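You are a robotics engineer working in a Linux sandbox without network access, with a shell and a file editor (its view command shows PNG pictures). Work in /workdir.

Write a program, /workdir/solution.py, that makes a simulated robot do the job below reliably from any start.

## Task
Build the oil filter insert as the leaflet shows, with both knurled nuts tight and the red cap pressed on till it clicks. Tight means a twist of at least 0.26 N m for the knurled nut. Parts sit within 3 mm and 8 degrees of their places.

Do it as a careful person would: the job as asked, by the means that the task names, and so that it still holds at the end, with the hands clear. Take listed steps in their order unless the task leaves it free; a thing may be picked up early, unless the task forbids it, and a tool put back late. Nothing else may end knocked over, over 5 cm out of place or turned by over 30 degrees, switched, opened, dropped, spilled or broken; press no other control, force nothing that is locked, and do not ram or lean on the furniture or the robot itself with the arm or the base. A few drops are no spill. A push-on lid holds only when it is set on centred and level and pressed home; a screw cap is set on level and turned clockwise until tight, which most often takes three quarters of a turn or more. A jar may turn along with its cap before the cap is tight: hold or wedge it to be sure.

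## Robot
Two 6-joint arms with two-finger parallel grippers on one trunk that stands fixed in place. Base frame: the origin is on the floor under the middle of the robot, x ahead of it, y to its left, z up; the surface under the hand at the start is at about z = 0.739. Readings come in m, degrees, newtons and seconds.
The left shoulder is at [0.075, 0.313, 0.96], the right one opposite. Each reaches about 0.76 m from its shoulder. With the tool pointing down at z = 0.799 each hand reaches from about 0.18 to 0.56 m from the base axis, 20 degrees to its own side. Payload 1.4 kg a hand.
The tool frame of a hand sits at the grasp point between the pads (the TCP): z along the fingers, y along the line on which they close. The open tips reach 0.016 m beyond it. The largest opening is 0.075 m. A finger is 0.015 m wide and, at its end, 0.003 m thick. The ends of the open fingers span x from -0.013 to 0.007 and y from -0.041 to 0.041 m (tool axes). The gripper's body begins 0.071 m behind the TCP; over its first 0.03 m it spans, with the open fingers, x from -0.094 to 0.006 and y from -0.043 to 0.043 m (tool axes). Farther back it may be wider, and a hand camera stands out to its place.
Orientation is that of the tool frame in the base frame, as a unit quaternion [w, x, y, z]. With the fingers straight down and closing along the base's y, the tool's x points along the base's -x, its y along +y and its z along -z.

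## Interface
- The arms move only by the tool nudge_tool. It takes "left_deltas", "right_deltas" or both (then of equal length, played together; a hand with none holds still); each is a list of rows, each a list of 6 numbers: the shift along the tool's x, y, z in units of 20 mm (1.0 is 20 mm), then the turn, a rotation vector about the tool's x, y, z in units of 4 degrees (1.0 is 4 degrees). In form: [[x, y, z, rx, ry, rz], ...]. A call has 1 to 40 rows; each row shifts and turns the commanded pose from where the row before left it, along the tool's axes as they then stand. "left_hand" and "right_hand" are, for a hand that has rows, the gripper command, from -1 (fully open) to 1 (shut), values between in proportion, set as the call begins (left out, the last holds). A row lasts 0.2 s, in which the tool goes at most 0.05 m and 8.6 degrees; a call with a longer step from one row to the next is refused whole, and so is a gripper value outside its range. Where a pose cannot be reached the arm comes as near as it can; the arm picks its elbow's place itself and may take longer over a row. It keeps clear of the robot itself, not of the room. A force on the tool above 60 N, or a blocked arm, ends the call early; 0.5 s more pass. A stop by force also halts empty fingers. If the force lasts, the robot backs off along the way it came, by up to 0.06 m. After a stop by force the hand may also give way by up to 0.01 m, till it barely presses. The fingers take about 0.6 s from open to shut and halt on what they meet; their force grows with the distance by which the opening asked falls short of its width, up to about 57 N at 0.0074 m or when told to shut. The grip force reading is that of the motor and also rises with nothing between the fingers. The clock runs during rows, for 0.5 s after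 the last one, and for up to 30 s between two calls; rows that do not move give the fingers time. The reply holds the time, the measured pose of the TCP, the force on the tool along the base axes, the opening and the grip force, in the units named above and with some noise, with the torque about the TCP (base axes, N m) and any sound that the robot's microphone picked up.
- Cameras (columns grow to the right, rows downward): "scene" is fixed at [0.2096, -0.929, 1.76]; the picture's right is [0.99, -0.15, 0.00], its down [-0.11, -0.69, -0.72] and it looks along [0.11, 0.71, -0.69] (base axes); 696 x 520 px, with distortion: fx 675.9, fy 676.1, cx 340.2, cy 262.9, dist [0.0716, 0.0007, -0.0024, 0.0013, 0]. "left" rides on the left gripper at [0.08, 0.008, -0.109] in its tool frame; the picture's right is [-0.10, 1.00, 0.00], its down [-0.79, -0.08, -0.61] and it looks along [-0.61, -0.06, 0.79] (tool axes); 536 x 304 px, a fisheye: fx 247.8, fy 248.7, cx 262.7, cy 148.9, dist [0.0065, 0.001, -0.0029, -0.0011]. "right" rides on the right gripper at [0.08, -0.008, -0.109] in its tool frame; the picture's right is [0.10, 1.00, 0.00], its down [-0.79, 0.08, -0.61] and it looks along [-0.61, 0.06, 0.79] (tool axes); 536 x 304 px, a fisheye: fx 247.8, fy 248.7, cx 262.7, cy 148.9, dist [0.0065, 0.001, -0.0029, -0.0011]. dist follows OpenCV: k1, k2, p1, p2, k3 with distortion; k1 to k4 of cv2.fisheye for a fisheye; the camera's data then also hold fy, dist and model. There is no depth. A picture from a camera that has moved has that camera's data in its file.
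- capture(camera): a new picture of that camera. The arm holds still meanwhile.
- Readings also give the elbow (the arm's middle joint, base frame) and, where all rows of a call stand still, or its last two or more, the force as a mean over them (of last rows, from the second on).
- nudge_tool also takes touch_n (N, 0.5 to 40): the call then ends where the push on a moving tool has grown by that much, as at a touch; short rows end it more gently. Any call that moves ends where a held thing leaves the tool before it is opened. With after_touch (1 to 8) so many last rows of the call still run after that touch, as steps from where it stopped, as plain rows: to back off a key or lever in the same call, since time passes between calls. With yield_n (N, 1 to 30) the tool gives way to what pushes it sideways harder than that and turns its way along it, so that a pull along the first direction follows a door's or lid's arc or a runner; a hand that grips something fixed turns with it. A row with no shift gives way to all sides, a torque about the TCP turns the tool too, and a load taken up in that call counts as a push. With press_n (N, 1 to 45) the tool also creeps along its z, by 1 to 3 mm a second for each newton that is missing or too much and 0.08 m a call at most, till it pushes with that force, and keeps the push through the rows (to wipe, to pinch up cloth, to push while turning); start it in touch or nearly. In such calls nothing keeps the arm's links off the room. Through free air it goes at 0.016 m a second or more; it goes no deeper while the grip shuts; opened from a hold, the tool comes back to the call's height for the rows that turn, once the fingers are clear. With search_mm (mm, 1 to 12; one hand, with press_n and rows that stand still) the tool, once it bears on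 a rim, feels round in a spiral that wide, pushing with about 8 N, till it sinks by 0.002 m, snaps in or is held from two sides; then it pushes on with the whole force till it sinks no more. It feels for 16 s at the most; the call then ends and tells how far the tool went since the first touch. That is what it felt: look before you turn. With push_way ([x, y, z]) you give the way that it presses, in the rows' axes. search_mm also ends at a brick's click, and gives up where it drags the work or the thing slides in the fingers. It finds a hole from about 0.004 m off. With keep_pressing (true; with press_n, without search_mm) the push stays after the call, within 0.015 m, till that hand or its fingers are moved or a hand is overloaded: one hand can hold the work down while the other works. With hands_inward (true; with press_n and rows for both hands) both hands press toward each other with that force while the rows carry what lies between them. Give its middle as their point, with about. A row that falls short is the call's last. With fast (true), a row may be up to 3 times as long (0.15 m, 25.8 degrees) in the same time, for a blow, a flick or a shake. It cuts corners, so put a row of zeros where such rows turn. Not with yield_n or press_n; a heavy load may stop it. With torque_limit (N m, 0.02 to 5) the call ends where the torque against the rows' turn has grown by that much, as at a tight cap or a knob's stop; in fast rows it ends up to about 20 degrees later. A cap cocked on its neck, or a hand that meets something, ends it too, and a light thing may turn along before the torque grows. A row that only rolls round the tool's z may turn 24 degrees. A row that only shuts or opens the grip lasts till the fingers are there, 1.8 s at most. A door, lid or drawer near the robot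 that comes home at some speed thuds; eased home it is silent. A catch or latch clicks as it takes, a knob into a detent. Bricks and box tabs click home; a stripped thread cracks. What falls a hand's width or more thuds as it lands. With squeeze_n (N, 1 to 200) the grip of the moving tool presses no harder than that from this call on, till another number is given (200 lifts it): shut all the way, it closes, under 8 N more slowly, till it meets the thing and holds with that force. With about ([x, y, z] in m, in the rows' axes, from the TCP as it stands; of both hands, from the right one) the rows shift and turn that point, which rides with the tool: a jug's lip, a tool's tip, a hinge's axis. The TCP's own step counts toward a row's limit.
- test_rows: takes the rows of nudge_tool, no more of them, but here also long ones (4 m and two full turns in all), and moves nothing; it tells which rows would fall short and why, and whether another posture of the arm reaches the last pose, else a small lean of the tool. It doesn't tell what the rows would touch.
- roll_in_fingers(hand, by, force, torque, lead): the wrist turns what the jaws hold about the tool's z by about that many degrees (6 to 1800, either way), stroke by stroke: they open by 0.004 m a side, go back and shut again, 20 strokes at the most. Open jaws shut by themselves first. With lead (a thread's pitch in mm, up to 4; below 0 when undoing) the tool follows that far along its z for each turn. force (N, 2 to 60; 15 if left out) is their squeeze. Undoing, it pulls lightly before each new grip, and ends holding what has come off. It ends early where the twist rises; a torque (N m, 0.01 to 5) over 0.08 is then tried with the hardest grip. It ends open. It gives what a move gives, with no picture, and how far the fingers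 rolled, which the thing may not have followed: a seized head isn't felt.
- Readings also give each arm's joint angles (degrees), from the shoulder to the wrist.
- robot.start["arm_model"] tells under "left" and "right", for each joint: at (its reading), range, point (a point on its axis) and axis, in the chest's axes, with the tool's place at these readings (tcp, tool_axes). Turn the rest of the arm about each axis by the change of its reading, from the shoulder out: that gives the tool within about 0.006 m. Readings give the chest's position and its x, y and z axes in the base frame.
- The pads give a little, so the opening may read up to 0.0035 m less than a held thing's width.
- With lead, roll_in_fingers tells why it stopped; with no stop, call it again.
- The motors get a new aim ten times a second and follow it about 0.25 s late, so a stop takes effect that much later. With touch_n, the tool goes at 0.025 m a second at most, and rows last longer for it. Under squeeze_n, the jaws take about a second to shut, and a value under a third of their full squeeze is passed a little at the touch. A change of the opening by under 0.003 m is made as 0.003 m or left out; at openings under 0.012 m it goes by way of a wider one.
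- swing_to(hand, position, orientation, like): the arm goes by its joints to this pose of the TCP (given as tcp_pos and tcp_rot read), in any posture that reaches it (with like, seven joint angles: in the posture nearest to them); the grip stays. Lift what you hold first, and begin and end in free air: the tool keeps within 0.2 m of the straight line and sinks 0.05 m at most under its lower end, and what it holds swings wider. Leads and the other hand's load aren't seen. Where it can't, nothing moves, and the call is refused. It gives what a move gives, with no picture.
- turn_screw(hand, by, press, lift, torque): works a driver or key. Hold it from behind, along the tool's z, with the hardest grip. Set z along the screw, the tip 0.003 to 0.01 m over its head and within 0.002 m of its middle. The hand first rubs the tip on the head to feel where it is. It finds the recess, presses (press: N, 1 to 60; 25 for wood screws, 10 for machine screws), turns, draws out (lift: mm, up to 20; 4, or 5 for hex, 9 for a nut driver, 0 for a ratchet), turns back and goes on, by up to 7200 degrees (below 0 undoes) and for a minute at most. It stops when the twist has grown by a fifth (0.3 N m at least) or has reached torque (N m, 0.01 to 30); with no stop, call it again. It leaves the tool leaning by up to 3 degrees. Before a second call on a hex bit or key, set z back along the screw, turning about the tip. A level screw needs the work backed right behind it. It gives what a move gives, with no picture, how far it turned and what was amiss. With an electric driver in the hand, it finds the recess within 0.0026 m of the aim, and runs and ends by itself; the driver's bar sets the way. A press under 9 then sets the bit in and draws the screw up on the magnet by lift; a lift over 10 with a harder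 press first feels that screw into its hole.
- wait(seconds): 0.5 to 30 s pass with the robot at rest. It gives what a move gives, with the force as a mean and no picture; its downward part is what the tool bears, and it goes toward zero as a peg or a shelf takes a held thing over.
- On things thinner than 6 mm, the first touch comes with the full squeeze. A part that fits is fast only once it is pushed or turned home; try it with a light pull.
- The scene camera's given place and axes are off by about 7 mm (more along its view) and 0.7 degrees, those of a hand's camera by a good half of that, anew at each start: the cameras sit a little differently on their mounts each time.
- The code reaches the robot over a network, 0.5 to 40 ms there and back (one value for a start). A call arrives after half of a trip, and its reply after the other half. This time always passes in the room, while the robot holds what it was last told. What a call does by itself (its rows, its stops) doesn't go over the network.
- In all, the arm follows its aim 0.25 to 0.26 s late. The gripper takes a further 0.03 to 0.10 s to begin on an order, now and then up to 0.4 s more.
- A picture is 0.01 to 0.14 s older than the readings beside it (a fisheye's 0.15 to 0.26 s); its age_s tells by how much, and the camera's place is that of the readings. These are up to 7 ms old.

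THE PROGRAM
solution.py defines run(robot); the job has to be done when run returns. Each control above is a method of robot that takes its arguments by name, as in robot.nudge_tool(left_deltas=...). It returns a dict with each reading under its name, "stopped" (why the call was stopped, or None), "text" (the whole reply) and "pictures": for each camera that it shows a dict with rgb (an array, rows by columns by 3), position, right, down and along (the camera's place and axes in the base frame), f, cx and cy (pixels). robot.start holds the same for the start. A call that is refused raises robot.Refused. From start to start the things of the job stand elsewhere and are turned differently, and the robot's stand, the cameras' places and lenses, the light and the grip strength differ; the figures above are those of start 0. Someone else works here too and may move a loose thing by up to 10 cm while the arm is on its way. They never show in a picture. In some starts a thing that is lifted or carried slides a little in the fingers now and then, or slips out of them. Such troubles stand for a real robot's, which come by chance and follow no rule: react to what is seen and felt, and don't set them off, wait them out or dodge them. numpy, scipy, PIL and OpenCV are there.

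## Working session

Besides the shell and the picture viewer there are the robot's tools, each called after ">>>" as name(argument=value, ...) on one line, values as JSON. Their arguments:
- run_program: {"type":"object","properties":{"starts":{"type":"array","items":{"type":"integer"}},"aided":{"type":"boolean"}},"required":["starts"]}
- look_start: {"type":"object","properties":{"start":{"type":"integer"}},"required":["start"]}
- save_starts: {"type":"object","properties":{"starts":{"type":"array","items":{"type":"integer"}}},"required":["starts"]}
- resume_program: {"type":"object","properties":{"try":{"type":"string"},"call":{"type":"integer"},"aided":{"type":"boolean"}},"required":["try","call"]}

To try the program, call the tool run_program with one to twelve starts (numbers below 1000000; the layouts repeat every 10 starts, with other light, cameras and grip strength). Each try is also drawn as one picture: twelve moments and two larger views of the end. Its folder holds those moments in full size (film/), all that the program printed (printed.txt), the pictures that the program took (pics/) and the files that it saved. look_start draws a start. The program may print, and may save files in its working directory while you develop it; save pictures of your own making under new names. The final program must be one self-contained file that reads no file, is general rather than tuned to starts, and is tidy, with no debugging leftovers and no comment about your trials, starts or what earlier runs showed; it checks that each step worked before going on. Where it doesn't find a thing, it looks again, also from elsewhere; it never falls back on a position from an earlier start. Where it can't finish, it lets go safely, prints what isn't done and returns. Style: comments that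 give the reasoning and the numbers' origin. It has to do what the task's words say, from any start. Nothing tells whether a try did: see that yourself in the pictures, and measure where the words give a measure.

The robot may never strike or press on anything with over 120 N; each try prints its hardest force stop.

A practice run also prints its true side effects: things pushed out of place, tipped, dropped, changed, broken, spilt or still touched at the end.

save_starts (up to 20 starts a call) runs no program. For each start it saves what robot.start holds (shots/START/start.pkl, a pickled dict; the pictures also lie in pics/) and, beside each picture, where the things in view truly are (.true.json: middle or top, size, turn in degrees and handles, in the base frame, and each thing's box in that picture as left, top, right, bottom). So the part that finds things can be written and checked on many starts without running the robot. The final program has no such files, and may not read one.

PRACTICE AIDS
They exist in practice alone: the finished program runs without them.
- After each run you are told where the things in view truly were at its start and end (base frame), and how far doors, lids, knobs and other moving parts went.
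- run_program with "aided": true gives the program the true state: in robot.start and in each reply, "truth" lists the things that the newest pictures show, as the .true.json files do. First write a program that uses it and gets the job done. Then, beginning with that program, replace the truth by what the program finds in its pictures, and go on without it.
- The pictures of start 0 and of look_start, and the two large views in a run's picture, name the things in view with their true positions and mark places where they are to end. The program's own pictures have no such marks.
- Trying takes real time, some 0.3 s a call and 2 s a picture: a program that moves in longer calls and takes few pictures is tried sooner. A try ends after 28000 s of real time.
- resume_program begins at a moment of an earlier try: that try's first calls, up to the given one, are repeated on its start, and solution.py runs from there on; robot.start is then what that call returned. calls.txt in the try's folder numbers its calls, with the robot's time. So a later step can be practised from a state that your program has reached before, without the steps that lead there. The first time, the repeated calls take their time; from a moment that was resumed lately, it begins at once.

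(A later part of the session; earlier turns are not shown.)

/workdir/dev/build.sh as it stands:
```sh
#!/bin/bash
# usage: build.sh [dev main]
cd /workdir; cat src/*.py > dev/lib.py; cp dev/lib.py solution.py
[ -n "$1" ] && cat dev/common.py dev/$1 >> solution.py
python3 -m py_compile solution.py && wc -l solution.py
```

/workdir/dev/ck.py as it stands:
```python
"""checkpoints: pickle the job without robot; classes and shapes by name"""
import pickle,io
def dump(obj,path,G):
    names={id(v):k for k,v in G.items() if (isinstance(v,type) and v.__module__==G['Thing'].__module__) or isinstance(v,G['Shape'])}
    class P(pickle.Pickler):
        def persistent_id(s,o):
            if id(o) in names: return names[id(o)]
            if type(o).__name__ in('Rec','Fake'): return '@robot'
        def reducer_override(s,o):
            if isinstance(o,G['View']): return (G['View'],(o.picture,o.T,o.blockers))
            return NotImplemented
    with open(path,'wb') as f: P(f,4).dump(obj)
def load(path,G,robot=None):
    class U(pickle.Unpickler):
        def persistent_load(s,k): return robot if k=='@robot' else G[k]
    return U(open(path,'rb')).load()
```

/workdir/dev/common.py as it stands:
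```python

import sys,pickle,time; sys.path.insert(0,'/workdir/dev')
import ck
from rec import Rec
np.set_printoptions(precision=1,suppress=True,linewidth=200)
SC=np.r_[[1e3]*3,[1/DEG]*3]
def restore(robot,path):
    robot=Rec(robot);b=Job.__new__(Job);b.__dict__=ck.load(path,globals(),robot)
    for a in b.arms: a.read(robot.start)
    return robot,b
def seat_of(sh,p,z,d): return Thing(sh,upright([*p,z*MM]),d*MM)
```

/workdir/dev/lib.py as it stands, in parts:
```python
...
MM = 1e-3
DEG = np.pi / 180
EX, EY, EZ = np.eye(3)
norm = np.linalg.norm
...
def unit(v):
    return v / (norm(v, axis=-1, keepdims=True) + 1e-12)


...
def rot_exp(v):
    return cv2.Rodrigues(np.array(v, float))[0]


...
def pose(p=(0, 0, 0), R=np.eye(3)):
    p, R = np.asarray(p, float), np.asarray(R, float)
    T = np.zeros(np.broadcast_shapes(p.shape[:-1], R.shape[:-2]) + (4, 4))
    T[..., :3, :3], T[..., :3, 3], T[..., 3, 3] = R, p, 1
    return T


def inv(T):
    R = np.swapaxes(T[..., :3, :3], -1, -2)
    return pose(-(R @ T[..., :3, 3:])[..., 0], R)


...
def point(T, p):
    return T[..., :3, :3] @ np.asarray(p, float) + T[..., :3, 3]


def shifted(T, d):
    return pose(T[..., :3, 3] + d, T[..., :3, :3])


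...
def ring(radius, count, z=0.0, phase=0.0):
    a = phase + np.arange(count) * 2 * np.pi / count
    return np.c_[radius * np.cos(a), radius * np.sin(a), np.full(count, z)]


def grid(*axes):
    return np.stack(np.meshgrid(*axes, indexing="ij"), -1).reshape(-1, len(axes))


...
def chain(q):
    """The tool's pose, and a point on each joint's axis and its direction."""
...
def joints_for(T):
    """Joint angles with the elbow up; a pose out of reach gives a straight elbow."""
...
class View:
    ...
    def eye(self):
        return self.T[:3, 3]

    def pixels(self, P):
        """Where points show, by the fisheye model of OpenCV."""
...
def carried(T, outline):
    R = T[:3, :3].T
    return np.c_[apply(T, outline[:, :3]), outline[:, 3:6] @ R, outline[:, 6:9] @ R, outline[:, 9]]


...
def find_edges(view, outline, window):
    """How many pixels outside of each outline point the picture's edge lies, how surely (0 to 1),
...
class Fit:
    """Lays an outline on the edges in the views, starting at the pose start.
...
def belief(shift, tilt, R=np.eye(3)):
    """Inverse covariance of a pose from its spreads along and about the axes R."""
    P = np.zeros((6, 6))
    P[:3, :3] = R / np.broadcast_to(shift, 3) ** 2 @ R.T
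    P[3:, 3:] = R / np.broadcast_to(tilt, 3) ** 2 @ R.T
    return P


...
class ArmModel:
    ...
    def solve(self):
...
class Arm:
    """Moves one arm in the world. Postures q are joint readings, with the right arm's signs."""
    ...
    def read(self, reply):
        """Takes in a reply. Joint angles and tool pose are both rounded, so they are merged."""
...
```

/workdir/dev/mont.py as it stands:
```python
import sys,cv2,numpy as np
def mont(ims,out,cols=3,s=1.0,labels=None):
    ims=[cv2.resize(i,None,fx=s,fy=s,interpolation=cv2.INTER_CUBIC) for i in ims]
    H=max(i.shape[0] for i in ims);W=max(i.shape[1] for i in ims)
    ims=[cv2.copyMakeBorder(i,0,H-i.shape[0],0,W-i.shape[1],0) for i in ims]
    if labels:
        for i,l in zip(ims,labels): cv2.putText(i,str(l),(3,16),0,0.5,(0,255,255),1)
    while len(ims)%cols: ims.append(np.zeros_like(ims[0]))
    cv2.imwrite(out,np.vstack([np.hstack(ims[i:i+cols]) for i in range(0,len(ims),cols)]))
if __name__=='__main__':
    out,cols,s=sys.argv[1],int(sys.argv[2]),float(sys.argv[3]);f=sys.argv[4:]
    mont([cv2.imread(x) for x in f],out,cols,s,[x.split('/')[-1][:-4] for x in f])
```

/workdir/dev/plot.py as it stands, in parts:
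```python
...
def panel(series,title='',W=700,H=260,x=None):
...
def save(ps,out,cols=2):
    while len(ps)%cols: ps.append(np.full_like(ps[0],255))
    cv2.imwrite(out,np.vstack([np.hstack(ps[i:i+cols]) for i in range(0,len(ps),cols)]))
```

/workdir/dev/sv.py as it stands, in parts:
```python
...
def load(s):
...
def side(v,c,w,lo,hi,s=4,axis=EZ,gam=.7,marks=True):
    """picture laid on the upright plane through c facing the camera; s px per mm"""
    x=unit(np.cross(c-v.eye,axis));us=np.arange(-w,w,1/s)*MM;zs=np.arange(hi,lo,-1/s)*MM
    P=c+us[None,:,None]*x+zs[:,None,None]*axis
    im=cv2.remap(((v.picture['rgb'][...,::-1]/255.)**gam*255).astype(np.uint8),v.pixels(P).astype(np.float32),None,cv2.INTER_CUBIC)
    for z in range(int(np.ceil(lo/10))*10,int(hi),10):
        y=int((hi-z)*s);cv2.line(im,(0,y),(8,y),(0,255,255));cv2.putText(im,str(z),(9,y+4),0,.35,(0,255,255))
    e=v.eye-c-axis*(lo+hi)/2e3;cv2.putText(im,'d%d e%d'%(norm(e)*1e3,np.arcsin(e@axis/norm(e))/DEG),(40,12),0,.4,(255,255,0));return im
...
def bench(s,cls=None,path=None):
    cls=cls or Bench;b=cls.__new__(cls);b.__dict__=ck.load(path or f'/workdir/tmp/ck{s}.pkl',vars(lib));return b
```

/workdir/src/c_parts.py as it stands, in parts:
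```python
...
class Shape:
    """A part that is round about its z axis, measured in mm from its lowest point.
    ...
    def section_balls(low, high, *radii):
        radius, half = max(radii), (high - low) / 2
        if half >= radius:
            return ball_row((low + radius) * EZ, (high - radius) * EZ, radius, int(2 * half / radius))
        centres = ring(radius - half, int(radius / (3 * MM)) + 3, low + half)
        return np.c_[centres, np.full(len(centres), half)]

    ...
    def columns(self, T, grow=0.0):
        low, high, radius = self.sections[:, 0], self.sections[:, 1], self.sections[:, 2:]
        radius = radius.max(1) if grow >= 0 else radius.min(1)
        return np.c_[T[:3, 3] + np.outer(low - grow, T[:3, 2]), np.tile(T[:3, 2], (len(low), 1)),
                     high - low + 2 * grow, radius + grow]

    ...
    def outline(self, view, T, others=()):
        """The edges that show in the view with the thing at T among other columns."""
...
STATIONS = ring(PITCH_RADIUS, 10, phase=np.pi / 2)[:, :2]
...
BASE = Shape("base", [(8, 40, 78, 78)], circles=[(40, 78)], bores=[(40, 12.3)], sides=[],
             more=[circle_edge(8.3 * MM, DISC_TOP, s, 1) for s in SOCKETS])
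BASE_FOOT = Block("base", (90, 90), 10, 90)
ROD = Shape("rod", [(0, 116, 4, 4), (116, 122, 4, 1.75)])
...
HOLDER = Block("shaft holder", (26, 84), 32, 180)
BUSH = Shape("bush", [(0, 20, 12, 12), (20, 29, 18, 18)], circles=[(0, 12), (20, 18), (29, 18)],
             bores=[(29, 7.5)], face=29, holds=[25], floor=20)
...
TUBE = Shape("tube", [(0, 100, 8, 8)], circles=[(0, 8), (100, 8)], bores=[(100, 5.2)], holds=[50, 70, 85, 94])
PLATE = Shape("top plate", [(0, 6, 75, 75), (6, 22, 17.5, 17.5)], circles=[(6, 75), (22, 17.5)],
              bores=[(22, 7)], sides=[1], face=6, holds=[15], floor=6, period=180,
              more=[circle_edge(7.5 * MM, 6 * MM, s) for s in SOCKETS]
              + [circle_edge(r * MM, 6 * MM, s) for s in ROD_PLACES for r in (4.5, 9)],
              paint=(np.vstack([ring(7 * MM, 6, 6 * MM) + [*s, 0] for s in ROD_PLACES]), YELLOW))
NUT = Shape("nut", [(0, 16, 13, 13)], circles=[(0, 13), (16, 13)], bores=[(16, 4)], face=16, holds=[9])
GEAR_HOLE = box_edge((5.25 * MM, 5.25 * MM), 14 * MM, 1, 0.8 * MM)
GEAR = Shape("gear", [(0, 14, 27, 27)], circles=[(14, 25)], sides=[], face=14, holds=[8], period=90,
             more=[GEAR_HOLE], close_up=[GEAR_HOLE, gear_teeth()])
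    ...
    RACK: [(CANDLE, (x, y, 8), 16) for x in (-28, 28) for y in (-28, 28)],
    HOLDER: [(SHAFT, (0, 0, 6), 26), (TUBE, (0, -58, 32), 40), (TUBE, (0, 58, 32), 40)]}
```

View /workdir/tmp/m.png

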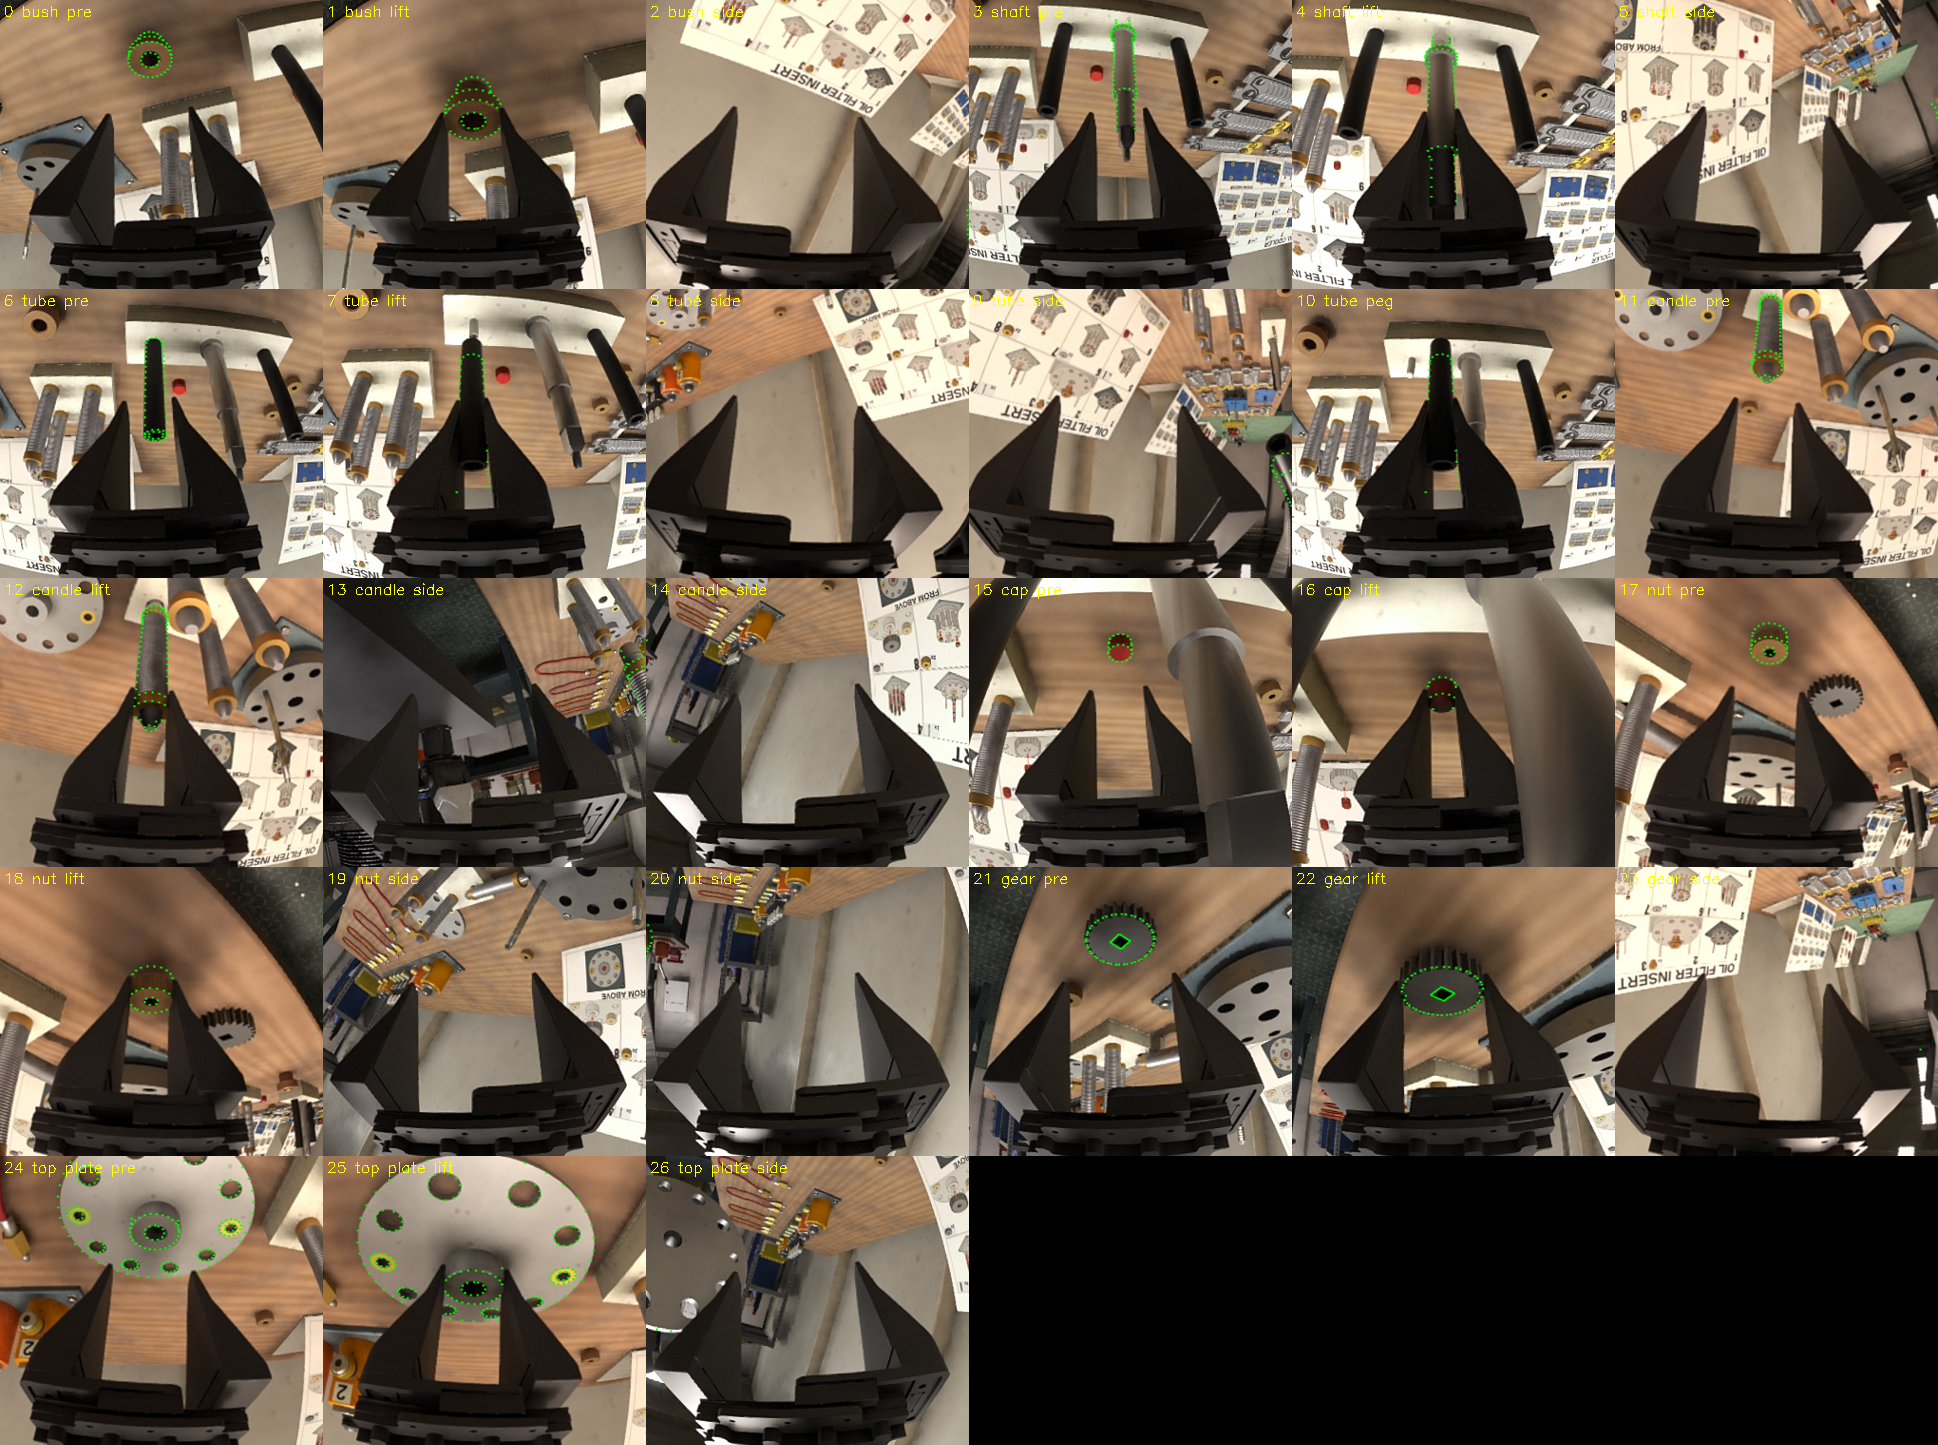

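```bash
cd /workdir/dev; cat > t20.py <<'E'
from sv import *
d=ck.load('../runs/010_start0/shots.pkl',vars(lib));S=d['shots'];ims=[]
for k in (5,4,13,12,8):
    s=S[k];sh,T=s['things'][s['k']];ims.append(side(s['view'],T[:3,3],20,-20,170,5,T[:3,2],.6))
s=S[10];T=[T for sh,T in s['things'] if sh is HOLDER][0];c=min([point(T,[0,y,0]) for y in (-.058,.058)],key=lambda p:p[1]);ims.append(side(s['view'],c,20,0,100,5));ims.append(side(S[7]['view'],c,20,0,100,5))
s=S[2];sh,T=s['things'][s['k']];ims.append(side(s['view'],T[:3,3],20,-10,50,5,T[:3,2],.6))
mont(ims,'../tmp/m.png',8);ims=[]
for k in (9,14,19,20,23,26):
    s=S[k];sh,T=s['things'][s['k']];v=s['view'];c=T[:3,3];z=unit(c-v.eye);x=unit(np.cross(z,EZ));y=np.cross(z,x);w=max(.03,sh.radius*1.15)
    G=grid(np.linspace(-w,w,400),np.linspace(-w,w,400));P=c+G[:,1:]*x+G[:,:1]*y
    ims.append(cv2.remap(np.uint8((v.picture['rgb']/255.)**.6*255),v.pixels(P).reshape(400,400,2).astype(np.float32),None,cv2.INTER_CUBIC)[...,::-1].copy())
mont(ims,'../tmp/a.png',3)
E
python3 t20.py
```

```text
(no output)
```

View /workdir/tmp/m.png

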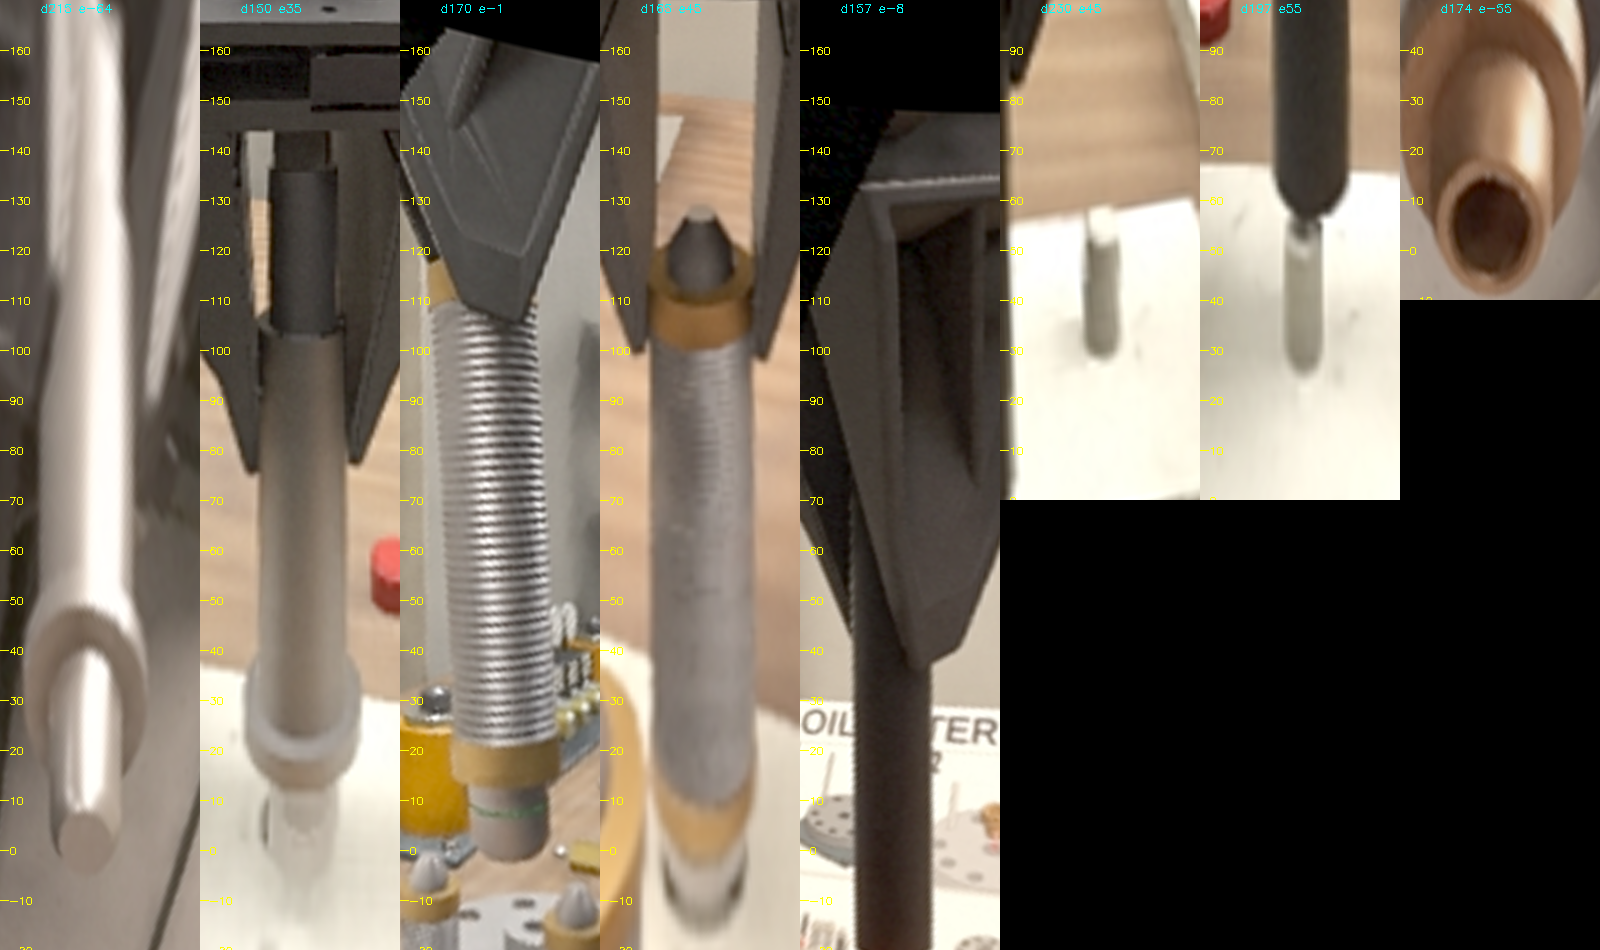

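View /workdir/tmp/a.png

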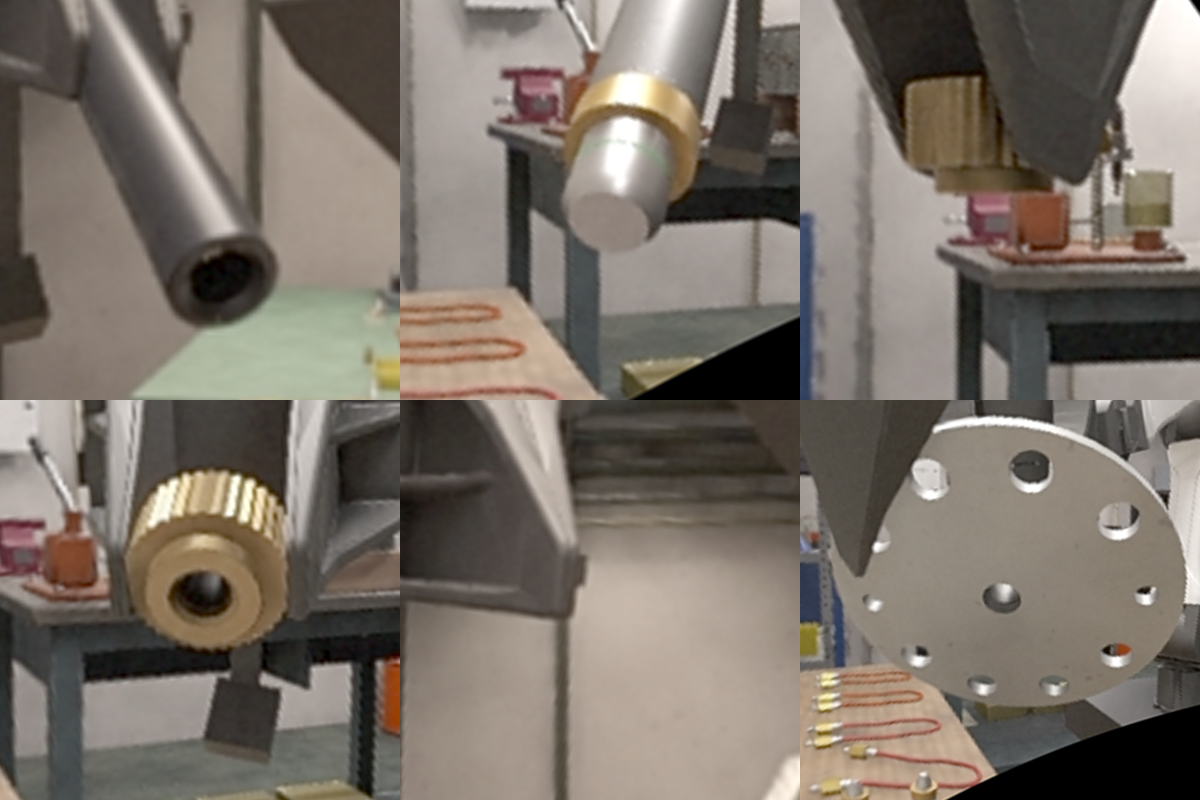

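```bash
cd /workdir
python3 - <<'E'
s=open('src/c_parts.py').read()
a=s.index('BUSH = Shape');b=s.index('PLATE = Shape')
s=s[:a]+'''BUSH = Shape("bush", [(0, 2, 10, 12), (2, 19, 12, 12), (19, 29, 18, 18)], sides=[1, 2],
             circles=[(2, 12), (19, 18), (29, 18)], bores=[(29, 7.5)], face=29, holds=[24], floor=19)
SHAFT = Shape("shaft", [(0, 26, 7, 7), (26, 31, 12, 12), (31, 106, 9, 9), (106, 138, 6.5, 6.5),
                        (138, 151, 6, 6), (151, 161, 2.5, 2.5)],
              circles=[(26, 12), (31, 12), (106, 9)], sides=[0, 1, 2, 3], holds=[50, 70, 92, 122], period=90)
CANDLE = Shape("candle", [(0, 15, 8, 8), (15, 23, 11, 11), (23, 107, 10, 10), (107, 115, 11, 11),
                          (115, 119, 7, 7), (119, 127, 7, 3)], sides=[0, 1, 2, 3, 4, 5],
               circles=[(15, 11), (23, 10), (107, 11), (115, 11), (115, 7), (127, 3)], holds=[55, 78, 98, 112])
TUBE = Shape("tube", [(0, 100, 8, 8)], circles=[(0, 8), (100, 8)], bores=[(100, 5.2)], holds=[50, 70, 85, 94])
'''+s[b:]
s=s.replace('NUT = Shape("nut", [(0, 16, 13, 13)], circles=[(0, 13), (16, 13)], bores=[(16, 4)], face=16, holds=[9])','NUT = Shape("nut", [(0, 3, 8.5, 8.5), (3, 16, 13, 13)], circles=[(3, 13), (16, 13)], bores=[(16, 4)],\n            sides=[1], face=16, holds=[9])')
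s=s.replace("32), 40)","32), 23)")
s=s.replace('''        centres = ring(radius - half, int(radius / (3 * MM)) + 3, low + half)
''','''        half = max(half, 3 * MM)
        centres = np.vstack([ring(r, int(r / (2 * MM)) + 3, low + half)
                             for r in np.arange(radius - half, 0, -16 * MM)] + [(low + half) * EZ])
''')
open('src/c_parts.py','w').write(s)
E
dev/build.sh; cd dev; cat > t21.py <<'E'
from sv import *
import sys
R={}
def groups(sh,v,T,cols,key):
    ol=sh.outline(v,T,cols)
    if not len(ol): return
    f,su,rate=find_edges(v,ol,2);L=carried(inv(T),ol)
    for l,o,a,b,r in zip(L,ol,f,su,rate):
        if abs(l[5])>.5: k=('side',)+tuple((sh.sections[(sh.sections[:,0]<l[2])&(sh.sections[:,1]>l[2])][0]*1e3).round(1).tolist())
        else:
            rad=np.hypot(l[0],l[1])
            if sh in(PLATE,BASE) and .045<rad<.071: rad=-norm(STATIONS-l[:2],axis=1).min()
            if isinstance(sh,Block) or sh is GEAR: rad=l[:2]@l[6:8]
            k=('circ',round(float(l[2])*1e3,1),round(float(rad)*1e3,1))
        R.setdefault((sh.name,k),{}).setdefault(key,[]).append([a,b,r@o[6:9],r@T[:3,2]])
for s in (0,4,5,7,8,9):
    b=bench(s)
    for t in b.things:
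        sh=t.shape;cols=b.columns([t,b.things[1]]);V=[v for v in b.views if norm(v.eye-t.place)<.45];T=t.T
        if sh not in(BASE,ROD,BASE_FOOT): T=Fit(V,lambda v,T:sh.outline(v,T,cols),t.T,belief([2*MM,2*MM,1e-5],[1e-4,1e-4,.02 if sh.period else 1e-4]),windows=(2,1.5)).T
        for v in V: groups(sh,v,T,cols,'far')
for s in ck.load('../runs/010_start0/shots.pkl',vars(lib))['shots'][:23]:
    v=s['view']
    for i,(sh,T) in enumerate(s['things']):
        if norm(v.eye-T[:3,3])<.27 and s['tag']!='side' and not(sh is TUBE and i==s['k']):
            cols=np.vstack([x.columns(shifted(U,-.002*EZ),MM) for j,(x,U) in enumerate(s['things']) if j!=i])
            f=Fit([v],lambda v,T:sh.outline(v,T,cols),T,belief([MM,MM,.3*MM],[1e-4,1e-4,.02 if sh.period else 1e-4]),windows=(3,2,1.5));groups(sh,v,f.T,cols,'near')
for k in sorted(R):
    o=''
    for key,a in R[k].items():
        a=np.array(a);x=np.zeros(2)
        if len(a)<15: continue
        for _ in range(8): w=a[:,1]/(1+((a[:,0]-a[:,2:]@x)/.6)**2)**2;x=np.linalg.solve(a[:,2:].T@(a[:,2:]*w[:,None])+np.eye(2)*1e5,a[:,2:].T@(w*a[:,0]))
        o+='  %s n%d sup%d dr%.2f dz%.2f'%(key,len(a),w.mean()*100,*x*1e3)
    print(k[0],*k[1],o)
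E
python3 t21.py
```

```text
1340 solution.py
base circ 10.0 90.0   far n6237 sup27 dr-1.19 dz-1.49  near n57 sup55 dr-0.04 dz-0.06
base circ 40.0 -8.3   far n16721 sup70 dr0.14 dz-0.05  near n157 sup82 dr0.21 dz0.02
base circ 40.0 12.3   far n2983 sup70 dr0.18 dz-0.01  near n38 sup92 dr0.17 dz0.05
base circ 40.0 78.0   far n7183 sup58 dr-0.08 dz-0.07  near n58 sup71 dr-0.02 dz-0.01
bush circ 2.0 12.0   far n162 sup40 dr0.63 dz0.66  near n53 sup46 dr-0.52 dz-0.38
bush circ 19.0 18.0   far n496 sup26 dr-0.52 dz-2.64  near n104 sup51 dr0.03 dz-1.42
bush circ 29.0 7.5   far n501 sup58 dr0.99 dz-0.21  near n115 sup43 dr0.34 dz-0.63
bush circ 29.0 18.0   far n1227 sup57 dr-0.54 dz0.28  near n237 sup53 dr-0.38 dz0.78
bush side 2.0 19.0 12.0 12.0 
bush side 19.0 29.0 18.0 18.0   far n168 sup48 dr-0.84 dz-0.00  near n26 sup39 dr0.14 dz0.00
candle circ 15.0 11.0   far n2624 sup64 dr-0.06 dz1.03  near n169 sup47 dr0.12 dz0.28
candle circ 23.0 10.0   far n2527 sup32 dr1.00 dz2.22  near n200 sup30 dr0.72 dz0.36
candle circ 107.0 11.0   far n5338 sup41 dr0.07 dz1.28  near n268 sup47 dr-0.02 dz-0.01
candle circ 115.0 7.0   far n3655 sup48 dr-0.14 dz1.09  near n150 sup49 dr-0.07 dz-0.08
candle circ 115.0 11.0   far n9794 sup46 dr-0.04 dz1.08  near n380 sup44 dr0.14 dz0.30
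candle circ 127.0 3.0   far n4167 sup44 dr-0.17 dz0.11  near n160 sup38 dr-0.07 dz-0.57
candle side 0.0 15.0 8.0 8.0 
candle side 15.0 23.0 11.0 11.0   far n972 sup64 dr-0.18 dz-0.00  near n73 sup35 dr-0.07 dz-0.00
candle side 23.0 107.0 10.0 10.0   far n12738 sup56 dr0.53 dz0.00  near n826 sup42 dr0.37 dz0.00
candle side 107.0 115.0 11.0 11.0   far n1887 sup41 dr-0.08 dz-0.00  near n84 sup46 dr0.00 dz0.00
candle side 115.0 119.0 7.0 7.0   far n1314 sup48 dr-0.08 dz0.00  near n56 sup50 dr0.04 dz0.00
candle side 119.0 127.0 7.0 3.0   far n1857 sup34 dr0.04 dz0.02  near n81 sup27 dr-0.01 dz-0.00
candle rack circ 24.0 53.0   far n4001 sup56 dr-0.52 dz-0.22  near n353 sup59 dr-0.15 dz-0.11
cap circ 0.0 9.0   far n518 sup70 dr0.21 dz0.49  near n29 sup93 dr0.01 dz0.02
cap circ 13.0 9.0   far n979 sup29 dr-0.47 dz0.60  near n41 sup55 dr-0.05 dz-0.01
cap side 0.0 13.0 9.0 9.0   far n345 sup60 dr0.29 dz-0.00
gear circ 14.0 5.2   far n1367 sup75 dr0.40 dz-0.05  near n208 sup92 dr0.49 dz-0.04
gear circ 14.0 7.7   near n162 sup74 dr0.04 dz0.01
gear circ 14.0 23.0   near n82 sup71 dr-0.09 dz-0.04
gear circ 14.0 25.0   far n2263 sup41 dr-1.19 dz-0.08
gear circ 14.0 27.0   near n75 sup57 dr-0.10 dz0.01
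nut circ 3.0 13.0   far n875 sup48 dr0.38 dz0.87  near n46 sup45 dr0.05 dz0.74
nut circ 16.0 4.0   far n566 sup73 dr0.09 dz-0.12  near n27 sup87 dr0.39 dz-0.13
nut circ 16.0 13.0   far n1984 sup67 dr-0.38 dz-0.05  near n86 sup61 dr-0.19 dz-0.07
nut side 3.0 16.0 13.0 13.0   far n467 sup41 dr-0.81 dz-0.00  near n15 sup54 dr0.08 dz-0.00
rod side 0.0 116.0 4.0 4.0   far n11456 sup50 dr-0.08 dz-0.00  near n103 sup86 dr-0.15 dz-0.00
rod side 116.0 122.0 4.0 1.8   far n813 sup41 dr0.20 dz0.07
shaft circ 26.0 12.0   far n485 sup56 dr0.04 dz0.43  near n138 sup86 dr0.02 dz-0.15
shaft circ 31.0 12.0   far n672 sup40 dr0.58 dz-2.22  near n191 sup60 dr0.03 dz0.98
shaft circ 106.0 9.0   far n530 sup40 dr0.21 dz-0.11  near n136 sup53 dr0.05 dz-0.02
shaft side 0.0 26.0 7.0 7.0 
shaft side 26.0 31.0 12.0 12.0   far n100 sup54 dr0.11 dz0.00  near n29 sup67 dr-0.03 dz-0.00
shaft side 31.0 106.0 9.0 9.0   far n1535 sup49 dr-0.09 dz0.00  near n454 sup57 dr-0.04 dz0.00
shaft side 106.0 138.0 6.5 6.5   far n633 sup43 dr0.41 dz-0.00  near n143 sup52 dr0.41 dz-0.00
shaft holder circ 32.0 26.0   far n1143 sup73 dr0.05 dz-0.06  near n311 sup90 dr0.03 dz0.01
shaft holder circ 32.0 84.0   far n732 sup61 dr0.08 dz0.31  near n192 sup93 dr0.03 dz0.06
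top plate circ 6.0 -9.0   far n1008 sup59 dr0.38 dz0.32
top plate circ 6.0 -7.5   far n3535 sup70 dr0.14 dz0.32
top plate circ 6.0 -4.5   far n502 sup72 dr0.15 dz0.38
top plate circ 6.0 75.0   far n1697 sup69 dr-0.37 dz0.30
top plate circ 22.0 7.0   far n415 sup73 dr0.77 dz0.01
top plate circ 22.0 17.5   far n1028 sup51 dr-0.15 dz-0.20
top plate side 6.0 22.0 17.5 17.5   far n216 sup34 dr-0.96 dz-0.00
tube circ 0.0 8.0   far n616 sup66 dr-0.09 dz0.36  near n143 sup87 dr0.02 dz-0.05
tube circ 100.0 5.2   far n929 sup36 dr0.76 dz1.85  near n166 sup38 dr-0.14 dz-0.02
tube circ 100.0 8.0   far n1449 sup47 dr0.08 dz-0.07  near n261 sup53 dr0.04 dz0.01
tube side 0.0 100.0 8.0 8.0   far n3163 sup62 dr-0.03 dz-0.00  near n694 sup83 dr-0.01 dz-0.00
```

```bash
cd /workdir/dev; cat > logs.py <<'E'
from sv import *
def track(log,name,q0=None):
    """per nudge call of this arm: rows as poses relative to the aim before, and the readings after"""
    a=Arm.__new__(Arm);a.name=name;a.side=1 if name=='left' else -1;a.foot=np.array([.06,.3*a.side,.96]);out=[]
    for n,k,args,r in log:
        if k=='nudge_tool' and name+'_deltas' in args:
            a.read(r);T=[np.eye(4)]
            for row in np.array(args[name+'_deltas']): T.append(T[-1]@pose(row[:3]*.02,rot_exp(row[3:]*4*DEG)))
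            out.append((n,np.array(T),a.q.copy(),r))
    return out
E
cat > t22.py <<'E'
from logs import *
import plot
d=ck.load('../runs/010_start0/shots.pkl',vars(lib));d0=load(0)[4];st=pickle.load(open('../shots/0/start.pkl','rb'));ps=[]
for name in('left','right'):
    tr=track(d0['log']+d['log'],name);a=Arm.__new__(Arm);a.name=name;a.side=1 if name=='left' else -1;a.foot=np.array([.06,.3*a.side,.96]);a.read(st)
    A=chain(a.q)[0];E=[];D=[];play=np.zeros(6);qa=a.q
    for n,T,q,r in tr:
        Q=joints_for(A@T);A=A@T[-1]
        for x in Q: play=np.clip(play+x-qa,-.4*DEG,.4*DEG);qa=x
        if r['stopped']: A=chain(q)[0];continue
        E.append((Q[-1]-q)/DEG);D.append(play/DEG)
    E=np.array(E);D=np.array(D)
    for j in range(6): ps.append(plot.panel([np.where(D[:,j]>.39,E[:,j].clip(-1.2,1.2),np.nan),np.where(D[:,j]<-.39,E[:,j].clip(-1.2,1.2),np.nan)],f'{name} j{j+1}',620,200))
plot.save(ps,'../tmp/m.png',3)
for n,k,a,r in d['log']:
    if r.get('stopped'): print(r['text'][:900],r.keys())
E
python3 t22.py
```

```text
clock: 633.0
left_tcp_pos: [0.3667, 0.0262, 0.8804]
left_tcp_rot: [0.134, 0.338, 0.93, -0.059]
left_ft_force: [0.4, -0.7, 0.5]
left_ft_torque: [0.01, 0.02, -0.01]
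left_width: 0.0
left_finger_force: 43.5
left_joint angles: [41.4, 27.4, 0.0, 92.8, 43.0, 89.4, 1.5]
left_elbow: [0.166, 0.2071, 1.1942]
right_tcp_pos: [0.3374, -0.4503, 1.038]
right_tcp_rot: [0.195, 0.214, 0.956, -0.056]
right_ft_force: [0.1, 0.6, -0.2]
right_ft_torque: [-0.01, 0.02, 0.0]
right_width: 0.0393
right_finger_force: 0.0
right_joint angles: [-27.9, -1.5, 0.0, 93.3, 64.6, 90.3, -2.8]
right_elbow: [0.0719, -0.3061, 1.2238]
left joints allow a turn about the tool's z of: [120.0, -120.0]
chest position: [-0.0002, -0.0002, 0.96]
chest axes: [[1.0, 0.0, 0.0], [0.0, 1.0, 0.0], [0.0, 0.0, 1.0]]
stopped in row 7 (left hand): the held thing left the tool; the commanded pose is now the measured one dict_keys(['stopped', 'text', 'clock', 'left_tcp_pos', 'left_tcp_rot', 'left_ft_force', 'left_ft_torque', 'left_width', 'left_finger_force', 'left_joint angles', 'left_elbow', 'right_tcp_pos', 'right_tcp_rot', 'right_ft_force', 'right_ft_torque', 'right_width', 'right_finger_force', 'right_joint angles', 'right_elbow', "left joints allow a turn about the tool's z of", 'chest position', 'chest axes', 'stopped in row 7 (left hand)', 'truth'])
```

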